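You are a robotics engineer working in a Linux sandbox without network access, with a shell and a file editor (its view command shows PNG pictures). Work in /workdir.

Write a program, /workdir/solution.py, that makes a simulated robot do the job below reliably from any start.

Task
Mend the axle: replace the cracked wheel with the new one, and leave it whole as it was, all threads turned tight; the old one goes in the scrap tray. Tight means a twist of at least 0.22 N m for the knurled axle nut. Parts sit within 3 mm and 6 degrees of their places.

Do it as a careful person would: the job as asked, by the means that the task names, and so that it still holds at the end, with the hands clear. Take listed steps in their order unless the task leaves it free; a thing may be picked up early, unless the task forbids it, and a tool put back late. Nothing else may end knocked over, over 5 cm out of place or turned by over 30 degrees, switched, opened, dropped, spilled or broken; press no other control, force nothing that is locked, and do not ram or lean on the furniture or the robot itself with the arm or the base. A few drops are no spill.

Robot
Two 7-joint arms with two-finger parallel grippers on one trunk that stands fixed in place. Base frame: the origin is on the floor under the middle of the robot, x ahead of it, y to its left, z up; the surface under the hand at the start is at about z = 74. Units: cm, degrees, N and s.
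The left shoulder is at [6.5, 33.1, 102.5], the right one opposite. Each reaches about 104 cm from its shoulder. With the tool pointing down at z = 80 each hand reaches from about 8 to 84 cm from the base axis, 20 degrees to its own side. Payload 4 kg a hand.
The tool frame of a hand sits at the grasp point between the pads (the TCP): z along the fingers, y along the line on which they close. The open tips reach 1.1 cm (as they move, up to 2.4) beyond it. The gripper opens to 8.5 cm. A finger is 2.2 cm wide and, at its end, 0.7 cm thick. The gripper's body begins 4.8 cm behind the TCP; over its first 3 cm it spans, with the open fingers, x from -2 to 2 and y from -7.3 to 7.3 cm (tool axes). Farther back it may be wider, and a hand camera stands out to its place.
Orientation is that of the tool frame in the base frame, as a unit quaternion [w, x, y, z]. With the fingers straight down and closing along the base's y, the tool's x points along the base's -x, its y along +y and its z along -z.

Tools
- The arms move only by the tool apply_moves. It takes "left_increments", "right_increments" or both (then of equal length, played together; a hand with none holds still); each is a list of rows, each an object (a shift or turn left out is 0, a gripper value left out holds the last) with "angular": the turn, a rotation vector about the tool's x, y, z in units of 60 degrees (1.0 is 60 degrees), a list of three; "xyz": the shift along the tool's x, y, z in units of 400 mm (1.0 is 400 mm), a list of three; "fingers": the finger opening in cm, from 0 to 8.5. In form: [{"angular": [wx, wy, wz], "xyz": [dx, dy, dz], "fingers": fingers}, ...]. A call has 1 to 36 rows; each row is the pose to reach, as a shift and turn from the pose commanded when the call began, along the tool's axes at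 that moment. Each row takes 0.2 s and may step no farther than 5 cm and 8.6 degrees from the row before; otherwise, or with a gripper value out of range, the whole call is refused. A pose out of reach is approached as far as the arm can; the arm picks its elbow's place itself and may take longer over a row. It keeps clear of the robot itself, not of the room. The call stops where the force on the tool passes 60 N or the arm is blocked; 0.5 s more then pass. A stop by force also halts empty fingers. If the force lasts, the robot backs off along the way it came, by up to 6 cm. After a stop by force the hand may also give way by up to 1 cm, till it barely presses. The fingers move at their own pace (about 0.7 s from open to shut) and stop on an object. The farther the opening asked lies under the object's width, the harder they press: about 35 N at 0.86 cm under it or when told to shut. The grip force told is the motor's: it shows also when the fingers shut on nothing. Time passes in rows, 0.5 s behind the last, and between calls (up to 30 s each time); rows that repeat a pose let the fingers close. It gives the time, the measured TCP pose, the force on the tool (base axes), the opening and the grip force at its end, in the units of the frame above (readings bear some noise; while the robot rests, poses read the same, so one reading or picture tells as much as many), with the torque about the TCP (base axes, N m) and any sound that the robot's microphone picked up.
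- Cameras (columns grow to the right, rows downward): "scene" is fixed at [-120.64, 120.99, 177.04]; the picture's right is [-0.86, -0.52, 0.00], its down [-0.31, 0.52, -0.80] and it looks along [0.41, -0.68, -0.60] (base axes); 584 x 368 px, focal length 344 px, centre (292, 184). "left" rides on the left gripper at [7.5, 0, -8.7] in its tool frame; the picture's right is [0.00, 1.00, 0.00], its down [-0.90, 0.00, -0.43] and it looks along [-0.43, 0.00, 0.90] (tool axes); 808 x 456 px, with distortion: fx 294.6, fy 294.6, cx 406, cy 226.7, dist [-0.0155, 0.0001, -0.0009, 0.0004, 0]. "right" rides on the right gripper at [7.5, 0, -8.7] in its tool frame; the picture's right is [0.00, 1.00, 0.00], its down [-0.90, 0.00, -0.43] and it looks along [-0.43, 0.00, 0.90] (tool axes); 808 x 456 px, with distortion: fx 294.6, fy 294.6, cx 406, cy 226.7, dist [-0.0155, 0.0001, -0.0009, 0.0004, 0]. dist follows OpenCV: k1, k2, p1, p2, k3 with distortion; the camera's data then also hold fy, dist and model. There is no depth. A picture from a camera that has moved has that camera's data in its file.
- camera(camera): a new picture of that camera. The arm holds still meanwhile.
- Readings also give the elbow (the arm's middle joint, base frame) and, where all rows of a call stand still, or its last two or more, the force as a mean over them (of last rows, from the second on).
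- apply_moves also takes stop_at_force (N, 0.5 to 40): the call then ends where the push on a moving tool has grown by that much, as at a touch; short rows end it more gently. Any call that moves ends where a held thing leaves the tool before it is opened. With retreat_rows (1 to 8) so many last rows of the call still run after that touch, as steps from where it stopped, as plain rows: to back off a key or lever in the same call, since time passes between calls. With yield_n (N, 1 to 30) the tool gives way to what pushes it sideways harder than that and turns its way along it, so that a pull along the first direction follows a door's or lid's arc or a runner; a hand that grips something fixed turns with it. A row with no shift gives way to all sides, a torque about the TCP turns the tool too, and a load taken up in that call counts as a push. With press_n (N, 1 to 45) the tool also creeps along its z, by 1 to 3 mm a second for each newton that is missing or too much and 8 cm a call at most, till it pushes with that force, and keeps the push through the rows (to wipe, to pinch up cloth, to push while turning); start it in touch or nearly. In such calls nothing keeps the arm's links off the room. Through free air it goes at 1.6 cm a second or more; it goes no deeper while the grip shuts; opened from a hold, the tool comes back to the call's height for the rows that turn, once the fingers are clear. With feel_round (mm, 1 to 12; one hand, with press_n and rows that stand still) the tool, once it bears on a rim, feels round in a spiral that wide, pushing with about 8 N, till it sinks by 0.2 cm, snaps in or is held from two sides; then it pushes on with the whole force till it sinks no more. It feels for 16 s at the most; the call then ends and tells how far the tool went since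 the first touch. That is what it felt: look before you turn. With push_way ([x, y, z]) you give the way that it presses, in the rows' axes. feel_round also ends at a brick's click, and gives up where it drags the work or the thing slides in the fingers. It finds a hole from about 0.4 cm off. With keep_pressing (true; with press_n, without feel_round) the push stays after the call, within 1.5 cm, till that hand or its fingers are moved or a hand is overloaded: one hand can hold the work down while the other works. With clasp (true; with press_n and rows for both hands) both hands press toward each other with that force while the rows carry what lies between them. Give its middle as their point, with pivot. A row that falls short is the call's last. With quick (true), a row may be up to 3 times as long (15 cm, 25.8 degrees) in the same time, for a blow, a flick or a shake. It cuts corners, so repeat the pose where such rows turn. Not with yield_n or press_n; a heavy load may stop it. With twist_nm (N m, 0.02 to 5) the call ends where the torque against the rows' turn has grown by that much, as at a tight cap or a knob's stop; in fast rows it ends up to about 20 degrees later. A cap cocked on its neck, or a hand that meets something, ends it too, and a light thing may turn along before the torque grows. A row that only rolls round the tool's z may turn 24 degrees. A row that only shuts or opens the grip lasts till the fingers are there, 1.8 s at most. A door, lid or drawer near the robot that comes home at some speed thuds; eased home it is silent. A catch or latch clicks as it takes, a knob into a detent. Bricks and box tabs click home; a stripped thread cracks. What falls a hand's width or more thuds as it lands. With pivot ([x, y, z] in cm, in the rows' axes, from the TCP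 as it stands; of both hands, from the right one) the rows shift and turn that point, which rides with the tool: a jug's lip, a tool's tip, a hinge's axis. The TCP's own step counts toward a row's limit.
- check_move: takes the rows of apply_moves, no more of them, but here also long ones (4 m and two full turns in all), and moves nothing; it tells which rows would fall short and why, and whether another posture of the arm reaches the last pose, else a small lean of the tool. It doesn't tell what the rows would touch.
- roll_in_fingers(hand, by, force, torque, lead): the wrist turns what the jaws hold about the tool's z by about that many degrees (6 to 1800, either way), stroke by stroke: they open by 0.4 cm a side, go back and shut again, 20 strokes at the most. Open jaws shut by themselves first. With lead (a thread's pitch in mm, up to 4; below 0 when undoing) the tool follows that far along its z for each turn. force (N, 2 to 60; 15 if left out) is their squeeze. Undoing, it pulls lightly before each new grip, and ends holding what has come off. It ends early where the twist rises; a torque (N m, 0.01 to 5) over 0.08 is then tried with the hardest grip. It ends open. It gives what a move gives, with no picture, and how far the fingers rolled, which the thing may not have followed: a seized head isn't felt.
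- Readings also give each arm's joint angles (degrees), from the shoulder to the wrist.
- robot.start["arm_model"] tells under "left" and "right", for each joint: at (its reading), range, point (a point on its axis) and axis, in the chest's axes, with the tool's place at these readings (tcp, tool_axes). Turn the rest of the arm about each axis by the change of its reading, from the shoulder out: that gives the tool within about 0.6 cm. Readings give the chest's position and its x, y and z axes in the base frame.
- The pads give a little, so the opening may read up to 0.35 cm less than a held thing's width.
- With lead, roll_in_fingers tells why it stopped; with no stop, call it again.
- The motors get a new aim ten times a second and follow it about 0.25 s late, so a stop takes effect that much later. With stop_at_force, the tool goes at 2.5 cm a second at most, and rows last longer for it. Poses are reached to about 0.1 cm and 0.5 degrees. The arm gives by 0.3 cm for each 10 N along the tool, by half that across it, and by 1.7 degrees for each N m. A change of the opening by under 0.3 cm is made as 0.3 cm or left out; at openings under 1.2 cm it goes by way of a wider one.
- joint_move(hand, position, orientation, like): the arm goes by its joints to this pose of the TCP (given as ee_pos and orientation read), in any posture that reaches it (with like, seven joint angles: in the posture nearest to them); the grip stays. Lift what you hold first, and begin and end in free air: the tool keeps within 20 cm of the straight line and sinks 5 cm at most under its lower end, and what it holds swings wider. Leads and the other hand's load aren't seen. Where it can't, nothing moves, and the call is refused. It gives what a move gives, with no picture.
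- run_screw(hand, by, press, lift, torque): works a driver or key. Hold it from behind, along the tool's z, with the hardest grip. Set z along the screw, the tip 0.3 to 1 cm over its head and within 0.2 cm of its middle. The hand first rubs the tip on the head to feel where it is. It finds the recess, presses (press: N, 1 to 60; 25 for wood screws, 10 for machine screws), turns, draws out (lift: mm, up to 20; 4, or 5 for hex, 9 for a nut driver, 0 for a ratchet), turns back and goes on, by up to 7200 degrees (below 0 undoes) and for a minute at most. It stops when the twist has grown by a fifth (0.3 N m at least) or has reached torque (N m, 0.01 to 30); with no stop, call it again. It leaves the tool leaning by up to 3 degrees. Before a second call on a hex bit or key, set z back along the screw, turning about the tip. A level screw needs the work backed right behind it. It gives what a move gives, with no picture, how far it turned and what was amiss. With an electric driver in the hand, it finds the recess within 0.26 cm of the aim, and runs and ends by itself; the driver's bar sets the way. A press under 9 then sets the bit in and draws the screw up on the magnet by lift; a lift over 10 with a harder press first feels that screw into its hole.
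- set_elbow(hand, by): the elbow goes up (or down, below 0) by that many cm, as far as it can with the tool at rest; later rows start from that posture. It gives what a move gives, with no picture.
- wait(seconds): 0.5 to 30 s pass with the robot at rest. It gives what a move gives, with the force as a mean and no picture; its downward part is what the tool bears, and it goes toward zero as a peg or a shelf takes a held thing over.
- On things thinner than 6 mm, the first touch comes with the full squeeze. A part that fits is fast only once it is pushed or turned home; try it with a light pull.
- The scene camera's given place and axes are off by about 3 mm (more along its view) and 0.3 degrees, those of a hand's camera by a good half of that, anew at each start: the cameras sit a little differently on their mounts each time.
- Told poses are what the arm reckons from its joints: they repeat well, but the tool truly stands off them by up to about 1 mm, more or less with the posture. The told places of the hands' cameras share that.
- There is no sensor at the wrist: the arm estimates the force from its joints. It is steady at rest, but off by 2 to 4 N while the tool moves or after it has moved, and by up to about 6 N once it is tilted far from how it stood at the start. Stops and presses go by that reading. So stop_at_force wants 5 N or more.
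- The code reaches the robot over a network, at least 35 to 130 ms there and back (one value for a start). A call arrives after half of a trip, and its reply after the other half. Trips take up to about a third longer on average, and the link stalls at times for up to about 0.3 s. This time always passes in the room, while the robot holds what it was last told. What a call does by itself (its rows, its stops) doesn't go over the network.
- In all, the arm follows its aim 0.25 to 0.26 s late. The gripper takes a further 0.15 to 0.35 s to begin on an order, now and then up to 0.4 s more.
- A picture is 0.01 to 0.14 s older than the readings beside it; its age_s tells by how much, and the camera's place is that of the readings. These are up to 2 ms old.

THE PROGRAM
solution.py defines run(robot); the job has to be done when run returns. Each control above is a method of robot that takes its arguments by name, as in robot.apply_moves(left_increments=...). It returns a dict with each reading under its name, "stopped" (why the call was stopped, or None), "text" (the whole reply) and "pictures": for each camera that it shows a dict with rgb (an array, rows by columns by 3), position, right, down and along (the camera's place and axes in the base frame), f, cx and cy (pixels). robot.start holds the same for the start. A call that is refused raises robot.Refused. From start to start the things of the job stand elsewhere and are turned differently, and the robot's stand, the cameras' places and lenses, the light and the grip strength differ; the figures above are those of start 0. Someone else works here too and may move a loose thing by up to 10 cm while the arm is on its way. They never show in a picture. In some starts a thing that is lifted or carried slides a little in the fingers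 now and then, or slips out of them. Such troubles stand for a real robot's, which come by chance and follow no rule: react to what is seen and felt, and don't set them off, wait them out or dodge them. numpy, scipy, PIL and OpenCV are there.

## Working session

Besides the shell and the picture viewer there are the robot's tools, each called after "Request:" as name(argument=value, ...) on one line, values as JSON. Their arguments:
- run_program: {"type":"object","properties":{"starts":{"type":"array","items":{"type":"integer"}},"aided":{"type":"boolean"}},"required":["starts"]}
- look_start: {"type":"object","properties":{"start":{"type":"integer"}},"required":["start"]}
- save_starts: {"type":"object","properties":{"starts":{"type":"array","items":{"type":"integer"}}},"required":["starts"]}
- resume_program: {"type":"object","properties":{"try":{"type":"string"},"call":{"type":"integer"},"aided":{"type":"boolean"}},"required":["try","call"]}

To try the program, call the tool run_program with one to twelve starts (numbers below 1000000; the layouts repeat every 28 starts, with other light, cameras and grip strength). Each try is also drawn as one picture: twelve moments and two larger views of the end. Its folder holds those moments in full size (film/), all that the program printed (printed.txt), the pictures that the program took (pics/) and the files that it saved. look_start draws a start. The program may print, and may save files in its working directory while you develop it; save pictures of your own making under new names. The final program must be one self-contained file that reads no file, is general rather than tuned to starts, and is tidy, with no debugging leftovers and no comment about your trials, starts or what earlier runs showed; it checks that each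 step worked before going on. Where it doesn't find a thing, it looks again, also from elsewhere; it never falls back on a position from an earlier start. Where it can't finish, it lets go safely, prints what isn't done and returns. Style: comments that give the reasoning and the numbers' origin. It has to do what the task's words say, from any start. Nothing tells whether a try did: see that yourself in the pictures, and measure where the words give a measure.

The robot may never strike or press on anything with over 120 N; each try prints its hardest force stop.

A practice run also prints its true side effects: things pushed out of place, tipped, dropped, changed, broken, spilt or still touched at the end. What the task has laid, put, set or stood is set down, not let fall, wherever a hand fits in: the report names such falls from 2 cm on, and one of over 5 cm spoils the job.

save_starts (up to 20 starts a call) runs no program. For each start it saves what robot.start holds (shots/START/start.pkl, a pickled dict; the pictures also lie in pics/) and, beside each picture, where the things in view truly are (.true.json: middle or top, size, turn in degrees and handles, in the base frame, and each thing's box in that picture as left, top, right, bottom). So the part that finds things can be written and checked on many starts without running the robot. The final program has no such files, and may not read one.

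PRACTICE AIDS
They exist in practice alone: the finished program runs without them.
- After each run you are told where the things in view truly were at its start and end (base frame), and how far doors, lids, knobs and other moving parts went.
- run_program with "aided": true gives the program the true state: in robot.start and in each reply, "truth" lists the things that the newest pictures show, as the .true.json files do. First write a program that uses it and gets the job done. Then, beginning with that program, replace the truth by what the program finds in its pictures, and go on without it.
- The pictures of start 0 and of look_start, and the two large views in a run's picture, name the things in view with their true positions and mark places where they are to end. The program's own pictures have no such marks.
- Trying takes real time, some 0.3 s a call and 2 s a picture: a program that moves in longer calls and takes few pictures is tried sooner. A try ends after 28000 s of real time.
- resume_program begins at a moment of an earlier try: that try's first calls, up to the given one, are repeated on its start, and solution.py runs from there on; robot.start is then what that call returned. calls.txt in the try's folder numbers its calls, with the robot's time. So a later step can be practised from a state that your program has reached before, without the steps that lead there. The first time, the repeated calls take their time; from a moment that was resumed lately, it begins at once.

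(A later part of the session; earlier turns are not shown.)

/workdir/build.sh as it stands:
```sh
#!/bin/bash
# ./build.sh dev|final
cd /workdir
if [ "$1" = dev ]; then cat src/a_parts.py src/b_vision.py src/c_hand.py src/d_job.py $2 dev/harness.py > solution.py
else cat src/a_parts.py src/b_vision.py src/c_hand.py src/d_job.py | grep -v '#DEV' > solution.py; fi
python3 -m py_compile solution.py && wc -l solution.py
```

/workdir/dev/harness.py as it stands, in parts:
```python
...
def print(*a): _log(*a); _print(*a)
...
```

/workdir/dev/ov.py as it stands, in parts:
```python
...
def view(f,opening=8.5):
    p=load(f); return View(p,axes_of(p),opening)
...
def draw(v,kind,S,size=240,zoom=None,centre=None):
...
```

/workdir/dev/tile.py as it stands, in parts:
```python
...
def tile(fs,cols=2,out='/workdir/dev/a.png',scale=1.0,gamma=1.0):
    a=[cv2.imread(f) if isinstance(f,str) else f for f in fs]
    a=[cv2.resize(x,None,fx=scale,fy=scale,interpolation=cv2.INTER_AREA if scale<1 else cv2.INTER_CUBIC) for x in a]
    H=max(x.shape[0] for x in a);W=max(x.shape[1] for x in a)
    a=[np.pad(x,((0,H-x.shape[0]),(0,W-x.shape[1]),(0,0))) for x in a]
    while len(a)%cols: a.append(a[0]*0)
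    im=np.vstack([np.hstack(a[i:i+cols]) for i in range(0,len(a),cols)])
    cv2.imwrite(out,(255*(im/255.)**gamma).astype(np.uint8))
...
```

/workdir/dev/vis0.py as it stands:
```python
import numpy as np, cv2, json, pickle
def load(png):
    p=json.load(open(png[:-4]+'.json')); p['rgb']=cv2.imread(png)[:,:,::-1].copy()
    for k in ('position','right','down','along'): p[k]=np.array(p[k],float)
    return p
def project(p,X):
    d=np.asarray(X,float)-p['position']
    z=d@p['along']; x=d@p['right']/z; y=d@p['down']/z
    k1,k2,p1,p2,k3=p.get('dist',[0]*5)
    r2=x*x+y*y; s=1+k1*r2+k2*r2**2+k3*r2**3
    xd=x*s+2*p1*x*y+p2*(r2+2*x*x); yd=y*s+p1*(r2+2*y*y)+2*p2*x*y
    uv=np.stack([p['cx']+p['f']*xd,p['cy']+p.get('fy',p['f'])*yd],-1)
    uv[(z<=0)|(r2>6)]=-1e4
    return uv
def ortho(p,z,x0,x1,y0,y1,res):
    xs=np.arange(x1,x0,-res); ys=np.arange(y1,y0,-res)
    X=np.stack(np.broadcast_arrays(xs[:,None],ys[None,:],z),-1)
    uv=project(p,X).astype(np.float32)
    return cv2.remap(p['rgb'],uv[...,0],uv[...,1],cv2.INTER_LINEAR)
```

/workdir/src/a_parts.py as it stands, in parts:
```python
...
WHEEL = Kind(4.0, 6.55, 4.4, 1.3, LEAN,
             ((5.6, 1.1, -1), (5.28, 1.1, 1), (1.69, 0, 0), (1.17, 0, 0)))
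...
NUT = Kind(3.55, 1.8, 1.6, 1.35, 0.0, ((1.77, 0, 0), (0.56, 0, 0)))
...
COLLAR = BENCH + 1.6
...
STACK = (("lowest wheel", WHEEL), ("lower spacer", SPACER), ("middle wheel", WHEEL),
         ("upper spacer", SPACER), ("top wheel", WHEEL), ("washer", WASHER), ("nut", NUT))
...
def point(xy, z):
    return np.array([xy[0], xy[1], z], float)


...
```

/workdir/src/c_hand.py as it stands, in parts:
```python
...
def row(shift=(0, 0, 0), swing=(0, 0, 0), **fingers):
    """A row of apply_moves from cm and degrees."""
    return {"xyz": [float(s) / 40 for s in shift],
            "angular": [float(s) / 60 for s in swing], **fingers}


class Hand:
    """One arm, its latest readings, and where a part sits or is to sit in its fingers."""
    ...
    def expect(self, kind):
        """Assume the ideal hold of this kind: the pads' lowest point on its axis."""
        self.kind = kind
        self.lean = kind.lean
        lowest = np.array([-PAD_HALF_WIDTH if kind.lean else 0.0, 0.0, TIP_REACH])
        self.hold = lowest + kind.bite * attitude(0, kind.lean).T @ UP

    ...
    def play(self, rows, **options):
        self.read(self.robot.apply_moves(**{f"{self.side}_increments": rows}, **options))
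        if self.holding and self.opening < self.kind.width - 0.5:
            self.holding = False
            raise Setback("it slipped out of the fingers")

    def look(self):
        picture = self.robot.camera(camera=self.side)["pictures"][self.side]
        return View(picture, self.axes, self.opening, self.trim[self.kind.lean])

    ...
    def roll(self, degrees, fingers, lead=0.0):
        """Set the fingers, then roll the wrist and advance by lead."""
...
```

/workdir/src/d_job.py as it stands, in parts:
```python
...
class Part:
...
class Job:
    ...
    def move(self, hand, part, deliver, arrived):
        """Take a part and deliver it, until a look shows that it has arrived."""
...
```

Request:
run_program(starts=[1,3,5,7,8,10,12,13], aided=true)

```text
start 1: the program ran to its end; ended at 202 s after 64 calls; force stops 0; side effects: none; picture: runs/016_start1/film.png
truly, at the start (base frame, cm): wheel middle [65.0, 12.0, 77.8], turned -90.0 degrees; wheel middle [60.7, 36.9, 76.2], turned -16.0 degrees; wheel middle [65.0, 12.0, 91.0], turned -90.0 degrees; brass axle washer middle [65.0, 12.0, 93.4], turned -90.0 degrees; knurled axle nut middle [65.0, 12.0, 94.5], turned -90.0 degrees; cracked wheel middle [65.0, 12.0, 84.4], turned -90.0 degrees; scrap tray top [67.5, -23.0, 74.4], turned -100.0 degrees
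truly, at the end (base frame, cm): wheel middle [65.0, 12.0, 77.8], turned -90.0 degrees; wheel middle [60.7, 36.9, 76.2], turned -16.0 degrees; wheel middle [65.0, 12.0, 91.0], turned -89.0 degrees; brass axle washer middle [65.0, 12.0, 93.5], turned -89.0 degrees; knurled axle nut middle [60.5, 13.8, 92.7], turned -82.0 degrees; cracked wheel middle [65.0, 12.0, 84.4], turned -90.0 degrees; scrap tray top [67.5, -23.0, 74.4], turned -100.0 degrees; axle leaflet middle [92.5, 27.5, 87.3], turned -99.0 degrees; scrap tray middle [67.5, -23.0, 75.4], turned -100.0 degrees
DROP nut path tilt0 16 d 4.9 z 92.70 tilt 30 [90.8, 94.6]
halt on the stack
calls 64 real 86

start 3: the program ran to its end; ended at 189 s after 53 calls; force stops 0; side effects: none; picture: runs/016_start3/film.png
truly, at the start (base frame, cm): wheel middle [65.0, -8.0, 77.8], turned -90.0 degrees; wheel middle [60.0, 12.7, 76.2], turned -179.0 degrees; wheel middle [65.0, -8.0, 91.0], turned -90.0 degrees; brass axle washer middle [65.0, -8.0, 93.4], turned -90.0 degrees; knurled axle nut middle [65.0, -8.0, 94.5], turned -90.0 degrees; cracked wheel middle [65.0, -8.0, 84.4], turned -90.0 degrees; scrap tray top [72.7, -38.8, 74.4], turned -104.0 degrees
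truly, at the end (base frame, cm): wheel middle [65.0, -8.0, 77.8], turned -90.0 degrees; wheel middle [60.0, 12.7, 76.2], turned -179.0 degrees; wheel middle [65.0, -8.0, 91.0], turned -89.0 degrees; brass axle washer middle [65.0, -8.0, 93.4], turned -89.0 degrees; knurled axle nut middle [65.0, -8.0, 95.4], turned 38.0 degrees; cracked wheel middle [65.0, -8.0, 84.4], turned -89.0 degrees; scrap tray top [72.7, -38.8, 74.4], turned -104.0 degrees; axle leaflet middle [91.0, 9.3, 87.3], turned -76.0 degrees; scrap tray middle [72.7, -38.8, 75.4], turned -104.0 degrees
setback nut it slipped out of the fingers
calls 53 real 80

start 5: the program ran to its end; ended at 182 s after 51 calls; force stops 0; side effects: none; picture: runs/016_start5/film.png
truly, at the start (base frame, cm): wheel middle [60.0, 7.0, 77.8], turned -90.0 degrees; wheel middle [58.9, 31.5, 76.2], turned -142.0 degrees; wheel middle [60.0, 7.0, 91.0], turned -90.0 degrees; brass axle washer middle [60.0, 7.0, 93.4], turned -90.0 degrees; knurled axle nut middle [60.0, 7.0, 94.5], turned -90.0 degrees; cracked wheel middle [60.0, 7.0, 84.4], turned -90.0 degrees; scrap tray top [82.3, -16.7, 74.4], turned -125.0 degrees
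truly, at the end (base frame, cm): wheel middle [60.0, 7.0, 77.8], turned -90.0 degrees; wheel middle [58.9, 31.5, 76.2], turned -142.0 degrees; wheel middle [60.0, 7.0, 91.0], turned -89.0 degrees; brass axle washer middle [60.0, 7.0, 93.4], turned -89.0 degrees; knurled axle nut middle [60.0, 7.0, 95.4], turned 29.0 degrees; cracked wheel middle [60.0, 7.0, 84.4], turned -90.0 degrees; axle leaflet middle [90.2, 22.3, 87.3], turned -88.0 degrees; scrap tray middle [82.3, -16.7, 75.4], turned -125.0 degrees
setback nut it slipped out of the fingers
calls 51 real 73

start 7: the program ran to its end; ended at 227 s after 81 calls; force stops 0; side effects: none; picture: runs/016_start7/film.png
truly, at the start (base frame, cm): wheel middle [65.0, 12.0, 77.8], turned -90.0 degrees; wheel middle [69.7, 29.0, 76.2], turned 154.0 degrees; wheel middle [65.0, 12.0, 91.0], turned -90.0 degrees; brass axle washer middle [65.0, 12.0, 93.4], turned -90.0 degrees; knurled axle nut middle [65.0, 12.0, 94.5], turned -90.0 degrees; cracked wheel middle [65.0, 12.0, 84.4], turned -90.0 degrees; scrap tray top [82.6, -21.0, 74.4], turned -90.0 degrees
truly, at the end (base frame, cm): wheel middle [65.0, 12.0, 77.8], turned -90.0 degrees; wheel middle [69.7, 29.0, 76.2], turned 154.0 degrees; wheel middle [65.0, 12.0, 91.0], turned -89.0 degrees; brass axle washer middle [64.5, 15.6, 91.6], turned 112.0 degrees; knurled axle nut middle [51.4, 10.4, 74.8], turned 118.0 degrees; cracked wheel middle [65.0, 12.0, 84.4], turned -89.0 degrees; scrap tray top [82.6, -21.0, 74.4], turned -90.0 degrees; axle leaflet middle [91.4, 30.4, 87.3], turned -91.0 degrees; scrap tray middle [82.6, -21.0, 75.4], turned -90.0 degrees
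DROP nut vert tilt0 2 d 13.7 z 74.80 tilt 180 [74.0, 75.6]
DROP washer tip tilt0 -1 d 3.6 z 91.60 tilt 180 [91.4, 91.9]
halt on the stack
calls 81 real 97

start 8: the program ran to its end; ended at 237 s after 73 calls; force stops 0; side effects: none; picture: runs/016_start8/film.png
truly, at the start (base frame, cm): wheel middle [65.0, 2.0, 77.8], turned -90.0 degrees; wheel middle [62.2, 21.2, 76.2], turned -54.0 degrees; wheel middle [65.0, 2.0, 91.0], turned -90.0 degrees; brass axle washer middle [65.0, 2.0, 93.4], turned -90.0 degrees; knurled axle nut middle [65.0, 2.0, 94.5], turned -90.0 degrees; cracked wheel middle [65.0, 2.0, 84.4], turned -90.0 degrees; scrap tray top [67.7, -16.1, 74.4], turned -91.0 degrees
truly, at the end (base frame, cm): wheel middle [65.0, 2.0, 77.8], turned -90.0 degrees; wheel middle [62.2, 21.2, 76.2], turned -54.0 degrees; wheel middle [65.0, 2.0, 91.0], turned -89.0 degrees; brass axle washer middle [65.0, 2.0, 93.4], turned -89.0 degrees; knurled axle nut middle [65.0, 2.0, 95.4], turned -87.0 degrees; cracked wheel middle [65.0, 2.0, 84.4], turned -89.0 degrees; scrap tray top [67.7, -16.1, 74.4], turned -91.0 degrees; scrap tray middle [67.7, -16.1, 75.4], turned -91.0 degrees; axle leaflet middle [94.7, 23.3, 87.3], turned -93.0 degrees
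DROP nut tip tilt0 -1 d 0.1 z 95.40 tilt 0 [94.6, 96.2]
setback nut it is still on the thread
calls 73 real 99

start 10: the program ran to its end; ended at 260 s after 96 calls; force stops 0; side effects: none; picture: runs/016_start10/film.png
truly, at the start (base frame, cm): wheel middle [60.0, -3.0, 77.8], turned -90.0 degrees; wheel middle [60.2, 16.1, 76.2], turned -13.0 degrees; wheel middle [60.0, -3.0, 91.0], turned -90.0 degrees; brass axle washer middle [60.0, -3.0, 93.4], turned -90.0 degrees; knurled axle nut middle [60.0, -3.0, 94.5], turned -90.0 degrees; cracked wheel middle [60.0, -3.0, 84.4], turned -90.0 degrees; scrap tray top [82.9, -20.8, 74.4], turned -117.0 degrees
truly, at the end (base frame, cm): wheel middle [60.0, -3.0, 77.8], turned -90.0 degrees; wheel middle [60.2, 16.1, 76.2], turned -13.0 degrees; wheel middle [60.0, -3.0, 91.0], turned -89.0 degrees; brass axle washer middle [60.0, -3.0, 93.4], turned -88.0 degrees; knurled axle nut middle [60.3, 1.5, 92.7], turned 75.0 degrees; cracked wheel middle [60.0, -3.0, 84.4], turned -90.0 degrees; scrap tray top [82.9, -20.8, 74.4], turned -117.0 degrees; scrap tray middle [82.9, -20.8, 75.4], turned -117.0 degrees; axle leaflet middle [90.1, 20.9, 87.3], turned -93.0 degrees
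DROP nut vert tilt0 -16 d 35.1 z 74.80 tilt 0 [74.0, 75.6]
DROP nut vert tilt0 1 d 19.9 z 74.80 tilt 0 [74.0, 75.6]
DROP nut tip tilt0 -3 d 4.5 z 92.70 tilt 162 [91.3, 94.1]
halt on the stack
calls 96 real 110

start 12: the program ran to its end; ended at 207 s after 64 calls; force stops 0; side effects: none; picture: runs/016_start12/film.png
truly, at the start (base frame, cm): wheel middle [65.0, 2.0, 77.8], turned -90.0 degrees; wheel middle [60.3, 26.4, 76.2], turned 89.0 degrees; wheel middle [65.0, 2.0, 91.0], turned -90.0 degrees; brass axle washer middle [65.0, 2.0, 93.4], turned -90.0 degrees; knurled axle nut middle [65.0, 2.0, 94.5], turned -90.0 degrees; cracked wheel middle [65.0, 2.0, 84.4], turned -90.0 degrees; scrap tray top [75.7, -19.6, 74.4], turned -85.0 degrees
truly, at the end (base frame, cm): wheel middle [65.0, 2.0, 77.8], turned -90.0 degrees; wheel middle [60.3, 26.4, 76.2], turned 89.0 degrees; wheel middle [65.0, 2.0, 91.0], turned -89.0 degrees; brass axle washer middle [65.0, 2.0, 93.5], turned -88.0 degrees; knurled axle nut middle [63.8, 6.3, 92.7], turned 111.0 degrees; cracked wheel middle [65.0, 2.0, 84.4], turned -89.0 degrees; scrap tray top [75.7, -19.6, 74.4], turned -85.0 degrees; scrap tray middle [75.7, -19.6, 75.4], turned -85.0 degrees; axle leaflet middle [94.2, 19.7, 87.3], turned -90.0 degrees
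DROP nut tip tilt0 -2 d 4.4 z 92.70 tilt 161 [91.3, 94.1]
halt on the stack
calls 64 real 85

start 13: the program ran to its end; ended at 183 s after 51 calls; force stops 0; side effects: none; picture: runs/016_start13/film.png
truly, at the start (base frame, cm): wheel middle [65.0, 12.0, 77.8], turned -90.0 degrees; wheel middle [62.5, 31.2, 76.2], turned -85.0 degrees; wheel middle [65.0, 12.0, 91.0], turned -90.0 degrees; brass axle washer middle [65.0, 12.0, 93.4], turned -90.0 degrees; knurled axle nut middle [65.0, 12.0, 94.5], turned -90.0 degrees; cracked wheel middle [65.0, 12.0, 84.4], turned -90.0 degrees; scrap tray top [79.0, -13.2, 74.4], turned -91.0 degrees
truly, at the end (base frame, cm): wheel middle [65.0, 12.0, 77.8], turned -90.0 degrees; wheel middle [62.5, 31.2, 76.2], turned -85.0 degrees; wheel middle [65.0, 12.0, 91.0], turned -89.0 degrees; brass axle washer middle [65.0, 12.0, 93.4], turned -89.0 degrees; knurled axle nut middle [65.0, 12.0, 95.4], turned 31.0 degrees; cracked wheel middle [65.0, 12.0, 84.4], turned -89.0 degrees; scrap tray top [79.0, -13.2, 74.4], turned -91.0 degrees; scrap tray middle [79.0, -13.2, 75.4], turned -91.0 degrees; axle leaflet middle [92.2, 34.8, 87.3], turned -81.0 degrees
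setback nut it slipped out of the fingers
calls 51 real 79
```

```bash
cd /workdir; for s in 3 5 13 8; do echo == $s; tail -12 runs/016_start$s/log.txt | sed 's/J \[[^]]*\]//; s/@@.*\(nut [^|]*\).*/\1/' | cut -c1-300; done
```

```text
== 3
  #43 t149 r n18  [64.98, -8.1, 97.11] F [-0.3, 0.7, 1.2] T [0.02, -0.16, 0.04] w 4.55 g 0.1   nut [65.0, -8.0, 95.2] t0 
  #44 t154 r n18  [64.99, -7.99, 97.19] F [1.2, 3.5, 0.3] T [0.0, 0.04, 0.01] w 3.59 g 37.3   nut [65.0, -8.0, 95.3] t0 
  #45 t159 r n18  [64.94, -8.09, 97.12] F [1.3, 1.3, 0.5] T [-0.15, 0.11, 0.05] w 4.55 g 0.1   nut [65.0, -8.0, 95.3] t0 
  #46 t164 r n18  [65.0, -8.06, 97.24] F [1.2, 1.6, 0.3] T [0.15, 0.06, 0.0] w 3.59 g 36.8   nut [65.0, -8.0, 95.4] t0 
  #47 t169 r n18  [64.99, -8.1, 97.21] F [0.6, 0.0, 0.2] T [0.09, -0.04, 0.28] w 4.6 g 0.0   nut [65.0, -8.0, 95.4] t0 
  #48 t174 r n18  [64.97, -8.04, 97.28] F [0.7, 4.7, 0.3] T [-0.08, -0.03, 0.1] w 3.56 g 36.4   nut [65.0, -8.0, 95.4] t1 
  #49 t179 r n18  [64.96, -8.05, 97.28] F [0.4, 2.0, 0.6] T [-0.15, -0.18, 0.12] w 4.55 g 0.1   nut [65.0, -8.0, 95.4] t0 
  #50 t184 r n18  [65.05, -8.07, 97.3] F [0.9, 0.7, 0.7] T [-0.02, -0.11, 0.17] w 3.56 g 36.1   nut [65.0, -8.0, 95.4] t1 
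  #51 t187 r n11 {'stop_at_force': 7.0} [65.03, -8.07, 99.41] F [0.2, 0.5, -2.2] T [-0.06, -0.15, 0.09] w 3.56 g 36.0   nut [65.0, -8.0, 97.5] t1 
  #52 t188 r n2  [65.0, -8.06, 102.41] F [0.2, 1.0, 0.3] T [-0.12, -0.17, 0.19] w 2.16 g 1.8  STOP stopped in row 2 (right hand): the held thing left the tool; the commanded pose is now the measured one nut [65.0, -8.0, 95.4] t0 
setback nut it slipped out of the fingers
  #53 t189 r n1  [65.0, -8.04, 102.42] F [0.3, 0.9, 0.1] T [-0.1, -0.15, 0.17] w 5.15 g 0.0   nut [65.0, -8.0, 95.4] t0 
== 5
  #41 t144 l n18  [59.96, 6.94, 97.02] F [0.2, -0.1, -0.1] T [-0.08, -0.21, -0.04] w 4.56 g 0.2   nut [60.0, 7.0, 95.2] t0 
  #42 t148 l n18  [59.97, 7.02, 97.14] F [1.0, -0.6, -1.0] T [0.0, 0.1, -0.07] w 3.56 g 30.8   nut [60.0, 7.0, 95.3] t0 
  #43 t153 l n18  [59.99, 6.97, 97.17] F [0.3, -0.4, -0.2] T [-0.12, -0.13, -0.11] w 4.56 g 0.1   nut [60.0, 7.0, 95.3] t0 
  #44 t158 l n18  [60.0, 6.99, 97.24] F [0.4, 0.5, 2.1] T [0.05, 0.22, -0.23] w 3.6 g 30.8   nut [60.0, 7.0, 95.4] t0 
  #45 t163 l n18  [59.97, 7.01, 97.14] F [1.8, 0.1, 0.1] T [0.05, 0.11, -0.04] w 4.6 g 0.0   nut [60.0, 7.0, 95.4] t0 
  #46 t168 l n18  [59.96, 6.97, 97.2] F [1.8, -1.3, 0.3] T [0.17, 0.35, 0.18] w 3.6 g 30.4   nut [60.0, 7.0, 95.4] t0 
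  #47 t173 l n18  [60.06, 7.01, 97.27] F [2.0, 0.3, 0.9] T [-0.08, 0.12, 0.07] w 4.6 g 0.0   nut [60.0, 7.0, 95.4] t0 
  #48 t178 l n18  [59.96, 6.97, 97.27] F [1.0, -1.6, 0.0] T [0.14, -0.02, 0.0] w 3.56 g 30.2   nut [60.0, 7.1, 95.4] t0 
  #49 t179 l n11 {'stop_at_force': 7.0} [60.01, 6.95, 98.58] F [0.8, -1.5, -0.7] T [0.03, 0.02, -0.26] w 2.48 g 0.2  STOP stopped in row 8 (left hand): the held thing left the tool; the commanded pose is now the measured one nut [60.0, 7.0, 95.4] t0 
setback nut it slipped out of the fingers
  #50 t181 l n1  [60.02, 6.95, 98.6] F [0.8, -1.5, -0.8] T [0.05, 0.02, -0.25] w 5.12 g 0.0   nut [60.0, 7.0, 95.4] t0 
  #51 t182 l n3  [60.05, 6.95, 102.39] F [1.3, -1.4, -1.0] T [0.15, 0.17, -0.05] w 5.12 g 0.0   nut [60.0, 7.0, 95.4] t0 
== 13
  #41 t144 l n18  [64.91, 11.9, 97.07] F [-0.5, -0.8, -0.9] T [0.09, 0.13, -0.1] w 4.56 g 0.1   nut [65.0, 12.0, 95.2] t0 
  #42 t149 l n18  [64.99, 12.01, 97.11] F [0.6, 0.7, 0.9] T [0.3, 0.18, -0.18] w 3.6 g 38.7   nut [65.0, 12.0, 95.3] t0 
  #43 t154 l n18  [64.99, 11.91, 97.14] F [0.0, -2.1, -0.4] T [0.24, -0.05, -0.12] w 4.56 g 0.1   nut [65.0, 12.0, 95.3] t0 
  #44 t159 l n18  [64.96, 11.92, 97.32] F [0.4, -1.9, 2.6] T [0.22, -0.02, 0.05] w 3.57 g 38.3   nut [65.0, 12.0, 95.4] t0 
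  #45 t164 l n18  [64.92, 11.85, 97.25] F [-0.2, -2.3, 0.7] T [0.41, -0.01, 0.07] w 4.56 g 0.1   nut [65.0, 12.0, 95.4] t0 
  #46 t169 l n18  [64.98, 11.91, 97.24] F [1.0, 0.5, 0.3] T [0.18, 0.05, -0.04] w 3.51 g 39.2   nut [65.0, 12.0, 95.4] t0 
  #47 t173 l n18  [64.94, 11.85, 97.27] F [-1.3, 0.6, 0.0] T [-0.05, -0.15, 0.1] w 4.56 g 0.1   nut [65.0, 12.0, 95.4] t0 
  #48 t178 l n18  [64.98, 11.96, 97.33] F [-0.4, 0.2, 0.1] T [0.06, -0.15, -0.05] w 3.57 g 38.1   nut [65.0, 12.0, 95.4] t0 
  #49 t180 l n11 {'stop_at_force': 7.0} [64.99, 11.93, 98.77] F [-0.1, -0.3, -1.3] T [0.04, -0.24, -0.02] w 0.0 g 28.2  STOP stopped in row 8 (left hand): the held thing left the tool; the commanded pose is now the measured one nut [65.0, 12.0, 95.4] t0 
setback nut it slipped out of the fingers
  #50 t182 l n1  [64.99, 11.95, 98.74] F [0.1, -0.6, -1.3] T [0.1, -0.19, -0.07] w 5.13 g 0.0   nut [65.0, 12.0, 95.4] t0 
  #51 t183 l n3  [64.95, 11.93, 102.45] F [-0.1, -1.7, -0.1] T [0.2, -0.12, 0.0] w 5.13 g 0.0   nut [65.0, 12.0, 95.4] t0 
== 8
on axle nut (array([64.94,  1.93, 96.25]), 0.89, 0.6)
  #64 t214 l n21  [64.98, 2.01, 99.31] F [0.7, 1.7, 0.9] T [-0.2, 0.07, -0.06] w 5.16 g 0.0   nut [65.0, 2.0, 95.4] t0 
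  #65 t216 l n5 {'stop_at_force': 8.0} [64.99, 1.98, 97.27] F [0.3, 0.8, 0.7] T [-0.09, 0.01, 0.11] w 5.16 g 0.0   nut [65.0, 2.0, 95.4] t0 
  #66 t217 l n2  [64.93, 1.91, 97.24] F [0.6, 1.2, 0.1] T [-0.35, -0.01, 0.04] w 5.16 g 0.0   nut [65.0, 2.0, 95.4] t0 
  #67 t219 l n1  [64.94, 1.92, 97.26] F [0.2, 1.3, 0.2] T [-0.29, -0.04, 0.08] w 3.6 g 35.0   nut [65.0, 2.0, 95.4] t0 
  #68 t223 l n18  [64.95, 1.85, 97.33] F [0.8, -0.6, -0.4] T [-0.21, -0.11, -0.14] w 3.52 g 34.1   nut [65.0, 2.0, 95.4] t0 
  #69 t228 l n18  [64.91, 1.91, 97.34] F [-0.3, 2.2, -0.7] T [-0.29, -0.29, 0.1] w 4.56 g 0.0   nut [65.0, 2.0, 95.4] t0 
  #70 t233 l n18  [64.96, 1.9, 97.38] F [-1.2, 0.8, -0.3] T [-0.17, -0.31, -0.09] w 3.52 g 33.9   nut [65.0, 2.0, 95.4] t0 
  #71 t234 l n11 {'stop_at_force': 7.0} [64.97, 1.9, 97.37] F [-1.1, 0.9, 0.6] T [-0.01, -0.12, -0.04] w 3.52 g 34.7  STOP stopped in row 4 (left hand): the force on the tool changed by as much as was asked; the commanded pose now lies on the row's line, as far along as the tool got nut [65.0, 2.0, 
setback nut it is still on the thread
  #72 t236 l n1  [64.97, 1.9, 97.38] F [-0.6, 0.3, 0.5] T [0.02, -0.12, -0.04] w 5.16 g 0.0   nut [65.0, 2.0, 95.4] t0 
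  #73 t237 l n3  [64.96, 1.9, 102.48] F [0.3, 1.3, -0.8] T [-0.08, 0.01, 0.06] w 5.16 g 0.1   nut [65.0, 2.0, 95.4] t0 
```

```bash
cd /workdir; cat dev/tile.py; for s in 1 7 10 12; do python3 -c "
import json
for r in json.load(open('runs/016_start$s/drops.json')): print($s,r['part'],r['mode'],r['pics'],r['o'])"; done; ls runs/016_start1/pics | tail -8
```

```text
import sys,cv2,numpy as np
def tile(fs,cols=2,out='/workdir/dev/a.png',scale=1.0,gamma=1.0):
    a=[cv2.imread(f) if isinstance(f,str) else f for f in fs]
    a=[cv2.resize(x,None,fx=scale,fy=scale,interpolation=cv2.INTER_AREA if scale<1 else cv2.INTER_CUBIC) for x in a]
    H=max(x.shape[0] for x in a);W=max(x.shape[1] for x in a)
    a=[np.pad(x,((0,H-x.shape[0]),(0,W-x.shape[1]),(0,0))) for x in a]
    while len(a)%cols: a.append(a[0]*0)
    im=np.vstack([np.hstack(a[i:i+cols]) for i in range(0,len(a),cols)])
    cv2.imwrite(out,(255*(im/255.)**gamma).astype(np.uint8))
if __name__=='__main__': tile(sys.argv[3:],int(sys.argv[1]),scale=float(sys.argv[2]))
1 nut path [58, 60, 62, 64] {'name': 'knurled axle nut', 'centre': [60.5, 13.8, 92.7], 'size': [3.6, 3.6, 1.6], 'yaw': -82.0, 'tilt': 30, 'foot_top_z': [90.8, 94.6]}
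7 nut vert [58] {'name': 'knurled axle nut', 'centre': [51.4, 10.4, 74.8], 'size': [3.6, 3.6, 1.6], 'yaw': 118.0, 'tilt': 180, 'foot_top_z': [74.0, 75.6]}
7 washer tip [74, 76, 78, 81] {'name': 'brass axle washer', 'centre': [64.5, 15.6, 91.6], 'size': [3.2, 3.2, 0.5], 'yaw': 112.0, 'tilt': 180, 'foot_top_z': [91.4, 91.9]}
10 nut vert [60] {'name': 'knurled axle nut', 'centre': [29.8, -21.1, 74.8], 'size': [3.6, 3.6, 1.6], 'yaw': -71.0, 'tilt': 0, 'foot_top_z': [74.0, 75.6]}
10 nut vert [74] {'name': 'knurled axle nut', 'centre': [44.2, -15.3, 74.8], 'size': [3.6, 3.6, 1.6], 'yaw': -85.0, 'tilt': 0, 'foot_top_z': [74.0, 75.6]}
10 nut tip [90, 92, 94, 96] {'name': 'knurled axle nut', 'centre': [60.3, 1.5, 92.7], 'size': [3.6, 3.6, 1.6], 'yaw': 75.0, 'tilt': 162, 'foot_top_z': [91.3, 94.1]}
12 nut tip [58, 60, 62, 64] {'name': 'knurled axle nut', 'centre': [63.8, 6.3, 92.7], 'size': [3.6, 3.6, 1.6], 'yaw': 111.0, 'tilt': 161, 'foot_top_z': [91.3, 94.1]}
081_left.json
081_left.png
083_left.json
083_left.png
085_left.json
085_left.png
087_left.json
087_left.png
```

```bash
cd /workdir; ls runs/016_start1/pics runs/016_start7/pics runs/016_start10/pics runs/016_start12/pics | grep png | tr '\n' ' '; python3 - <<'EOF'
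import sys,glob; sys.path.insert(0,'dev')
from tile import tile
fs=[]
for s in (1,7,10):
    fs+=sorted(glob.glob(f'runs/016_start{s}/pics/*.png'))[-3:-1]
tile(fs,2,gamma=0.8)
EOF
python3 -c "
import json
for r in json.load(open('runs/016_start8/drops.json')): print(r['o'])"
```

```text
000_left.png 000_right.png 000_scene.png 007_left.png 008_right.png 012_right.png 016_left.png 019_left.png 022_left.png 024_left.png 030_left.png 081_left.png 083_left.png 085_left.png 087_left.png 000_left.png 000_right.png 000_scene.png 007_left.png 008_right.png 012_left.png 016_right.png 019_right.png 021_right.png 024_right.png 029_right.png 082_right.png 085_right.png 098_right.png 101_right.png 116_right.png 118_right.png 120_right.png 122_right.png 000_left.png 000_right.png 000_scene.png 007_left.png 008_right.png 012_right.png 016_left.png 019_left.png 022_left.png 025_left.png 030_left.png 081_left.png 083_left.png 085_left.png 087_left.png 000_left.png 000_right.png 000_scene.png 007_left.png 008_right.png 012_right.png 016_left.png 019_left.png 022_left.png 024_left.png 030_left.png 081_left.png 084_left.png 099_left.png 101_left.png 103_left.png 106_left.png {'name': 'knurled axle nut', 'centre': [65.0, 2.0, 95.4], 'size': [3.6, 3.6, 1.6], 'yaw': -89.0, 'tilt': 0, 'foot_top_z': [94.6, 96.2]}
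```

View /workdir/dev/a.png

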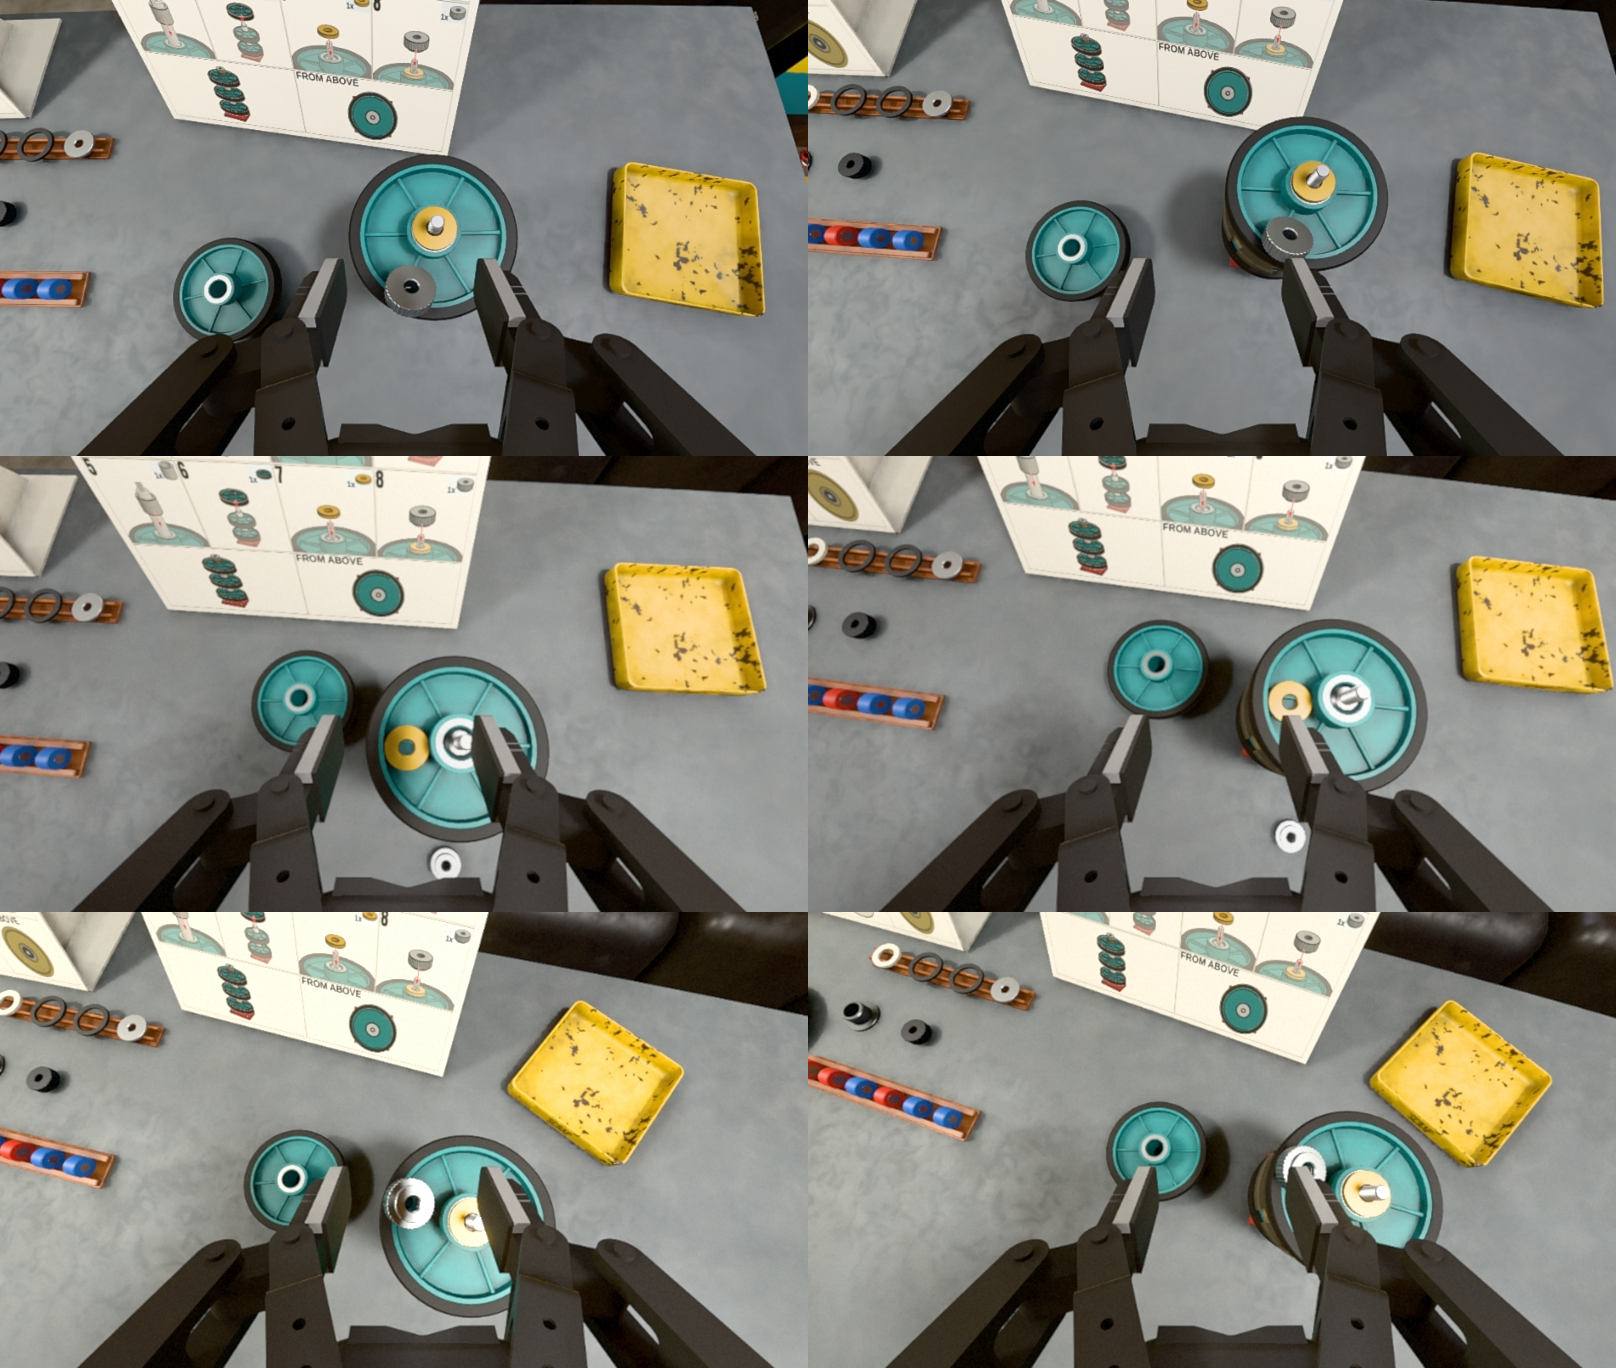

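```bash
cd /workdir; cat > dev/x_nut.py <<'EOF'

def run(robot):
    h=Hand(robot,'left'); h.expect(NUT)
    def st(tag):
        o=[o for o in robot.last.get('truth',[]) if 'nut' in o['name']]
        print(tag,h.position.round(2),'F',h.force,'T',h.torque,'w',h.opening,[(x['centre'],x['yaw'],x['tilt']) for x in o],h.stopped and h.stopped[:40])
    h.look(); st('start')
    z=h.position.copy()
    def pull(f):
        z=h.position.copy()
        h.play([row((0,0,-0.1*k)) for k in range(1,12)],stop_at_force=f); st('pull %d'%f)
        return h.position[2]-z[2]>0.7
    if pull(7): return
    h.roll(110,h.gap-0.6); st('open back')
    h.roll(-60,0.0); st('ccw 60')
    if pull(7): return
    h.roll(-100,0.0,-0.15); st('ccw 100 pulling')
    if pull(7): return
    h.roll(200,0.0,0.15); st('cw 200')
    h.roll(-200,0.0,-0.1); st('ccw 200')
    if pull(7): return
    h.roll(220,h.gap-0.6); st('open back')
    h.roll(-220,0.0,-0.1); st('ccw 220')
    if pull(7): return
    if pull(15): return
EOF
./build.sh dev dev/x_nut.py
```

```text
953 solution.py
```

Request:
resume_program(try="016_start8", call=70, aided=true)

```text
start 8: the program ran to its end; ended at 236 s after 2 calls; force stops 0; side effects: axle nut is still touched; picture: runs/017_start8/film.png
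truly, at the start (base frame, cm): wheel middle [65.0, 2.0, 77.8], turned -90.0 degrees; wheel middle [62.2, 21.2, 76.2], turned -54.0 degrees; wheel middle [65.0, 2.0, 91.0], turned -90.0 degrees; brass axle washer middle [65.0, 2.0, 93.4], turned -90.0 degrees; knurled axle nut middle [65.0, 2.0, 94.5], turned -90.0 degrees; cracked wheel middle [65.0, 2.0, 84.4], turned -90.0 degrees; scrap tray top [67.7, -16.1, 74.4], turned -91.0 degrees
truly, at the end (base frame, cm): wheel middle [65.0, 2.0, 77.8], turned -90.0 degrees; wheel middle [62.2, 21.2, 76.2], turned -54.0 degrees; wheel middle [65.0, 2.0, 91.0], turned -89.0 degrees; brass axle washer middle [65.0, 2.0, 93.4], turned -89.0 degrees; knurled axle nut middle [65.0, 2.0, 96.4], turned -87.0 degrees; cracked wheel middle [65.0, 2.0, 84.4], turned -89.0 degrees; scrap tray top [67.7, -16.1, 74.4], turned -91.0 degrees; scrap tray middle [67.7, -16.1, 75.4], turned -91.0 degrees; axle leaflet middle [94.7, 23.3, 87.3], turned -93.0 degrees
start [64.96  1.9  97.36] F [-1.2  0.8 -0.3] T [-0.17 -0.31 -0.09] w 3.52 [([65.0, 2.0, 95.4], -87.0, 0)] None
pull 7 [64.92  1.89 98.38] F [ 0.1  0.2 -2.1] T [-0.06  0.07 -0.17] w 3.52 [([65.0, 2.0, 96.4], -87.0, 0)] None
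calls 2 real 2
```

```bash
cd /workdir; python3 - <<'EOF'
import sys,glob; sys.path.insert(0,'dev')
from ov import *
ims=[]
for s,c,fs in ((10,(60.3,1.5,92.7),('116','118','120','122')),(12,(63.8,6.3,92.7),('081','083','085','087')),(7,(51.4,10.4,74.8),('081','084','103','106')),(1,(60.5,13.8,92.7),('081','083','085','087'))):
    for f in fs:
        v=view(glob.glob(f'runs/016_start{s}/pics/{f}_*.png')[0],5.6)
        ims.append(draw(v,NUT,[],150,centre=np.array(c)))
tile(ims,4)
EOF
```

```text
(no output)
```

View /workdir/dev/a.png

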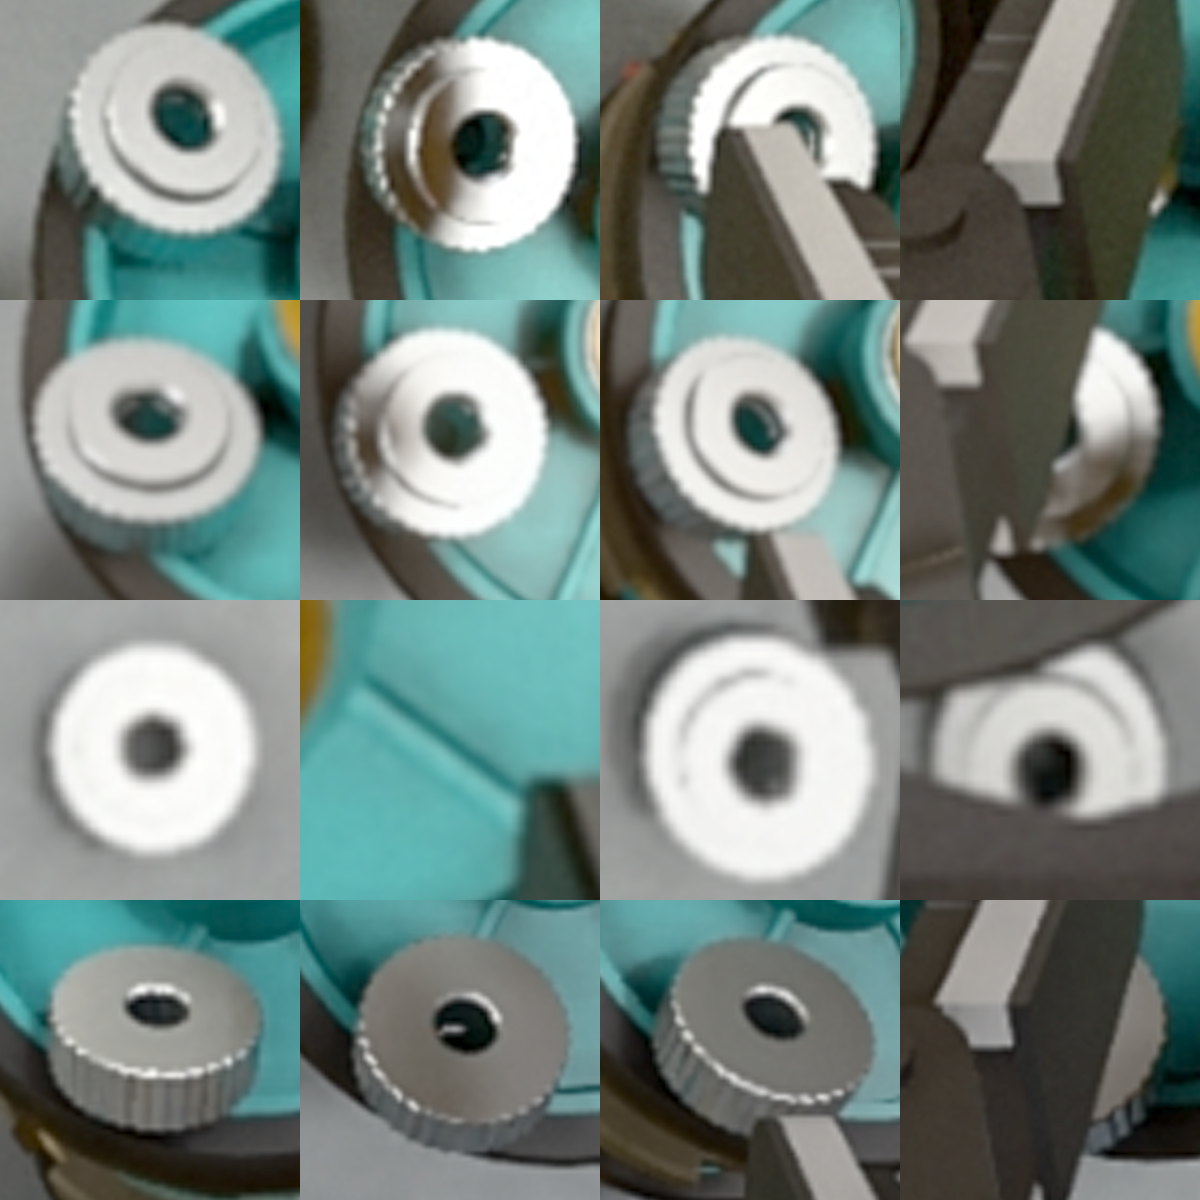

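```bash
cd /workdir; grep -E "calib|trim" runs/016_start7/log.txt; grep -n "camera" runs/016_start7/calls.txt | head -20; grep -n "#5[6-9] " runs/016_start7/log.txt | cut -c1-100; cat > dev/x_flipnut.py <<'EOF'

def run(robot):
    job=Job(robot)
    job.axle=np.array([65.0,12.0]); job.near,job.far=job.left,job.right
    seats = COLLAR + np.cumsum([kind.height for _, kind in STACK])
    job.stack=[Part(name, kind, seat, point(job.axle,seat)) for (name, kind), seat in zip(STACK, seats)]
    job.spare=Part('new wheel',WHEEL,np.nan,np.array([69.7,29.0,78.4])); job.tray=np.array([82.6,-21,76.8])
    job.left.trim[0.0]=np.array(TRIM)
    nut=job.stack[-1]; nut.top=np.array([51.4,10.4,75.6])
    job.move(job.left,nut,job.mount,job.seated)
    print([o for o in robot.last['truth'] if 'nut' in o['name']])
EOF
grep -E "calib" runs/016_start7/log.txt | sed 's/calib \[//; s/\].*//' | awk '{print "TRIM=["$3","$4","$5"]"}' >> dev/x_flipnut.py; tail -1 dev/x_flipnut.py; ./build.sh dev dev/x_flipnut.py
```

```text
calib [ 6.5037e+01  1.2062e+01  3.0000e-03 -3.7000e-02 -1.1900e-01] [ 0.01  0.01  0.01 -0.02  0.    0.02  0.01 -0.01 -0.03]
trim right [-0.    0.28  0.12]
trim left [ 0.07 -0.06 -0.01]
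5:5 17.1 s camera
6:6 18.1 s camera
9:9 25.6 s camera
12:12 35.2 s camera
14:14 39.8 s camera
16:16 44.9 s camera
18:18 49.8 s camera
22:22 56.8 s camera
58:58 196.7 s camera
61:61 200.3 s camera
74:74 218.7 s camera
76:76 221.3 s camera
78:78 223.5 s camera
81:81 226.8 s camera
66:  #56 t194 l n8  [45.97, 19.1, 102.44] F [-0.9, 0.8, -0.5] T [-0.11, -0.03, -0.01] w 6.2 g 0.0 J 
67:  #57 t197 l n9  [50.48, 12.06, 103.59] F [0.0, -0.3, -1.4] T [0.15, -0.08, 0.07] w 5.6 g 0.0 J [
68:  #58 pic left wheel [65.0, 12.0, 77.8] t0 | wheel [69.7, 29.0, 76.2] t0 | wheel [65.0, 12.0, 91.
70:  #59 t199 l n9  [65.08, 12.19, 102.38] F [-0.4, 1.2, -0.4] T [-0.22, -0.04, 0.02] w 4.8 g 0.1 J 
TRIM=[3.0000e-03,-3.7000e-02,-1.1900e-01]
940 solution.py
```

Request:
resume_program(try="016_start7", call=58, aided=true)

```text
start 7: the program ran to its end; ended at 273 s after 49 calls; force stops 0; side effects: none; picture: runs/018_start7/film.png
truly, at the start (base frame, cm): wheel middle [65.0, 12.0, 77.8], turned -90.0 degrees; wheel middle [69.7, 29.0, 76.2], turned 154.0 degrees; wheel middle [65.0, 12.0, 91.0], turned -90.0 degrees; brass axle washer middle [65.0, 12.0, 93.4], turned -90.0 degrees; knurled axle nut middle [65.0, 12.0, 94.5], turned -90.0 degrees; cracked wheel middle [65.0, 12.0, 84.4], turned -90.0 degrees; scrap tray top [82.6, -21.0, 74.4], turned -90.0 degrees
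truly, at the end (base frame, cm): wheel middle [65.0, 12.0, 77.8], turned -90.0 degrees; wheel middle [69.7, 29.0, 76.2], turned 154.0 degrees; wheel middle [65.0, 12.0, 91.0], turned -86.0 degrees; knurled axle nut middle [51.4, 10.4, 74.8], turned 118.0 degrees; cracked wheel middle [65.0, 12.0, 84.4], turned -89.0 degrees; scrap tray top [82.6, -21.0, 74.4], turned -90.0 degrees
nut: something is in the fingers' way
nut: something is in the fingers' way
nut: something is in the fingers' way
nut: something is in the fingers' way
nut: something is in the fingers' way
nut: something is in the fingers' way
Traceback (most recent call last):
  File "solution.py", line 936, in run
    try: _run(p)
         ~~~~^^^
  File "solution.py", line 900, in run
    job.move(job.left,nut,job.mount,job.seated)
    ~~~~~~~~^^^^^^^^^^^^^^^^^^^^^^^^^^^^^^^^^^^
  File "solution.py", line 790, in move
    raise Halt(f"the {part.name} couldn't be put in its place")
<run_path>.Halt: the nut couldn't be put in its place

calls 49 real 42
```

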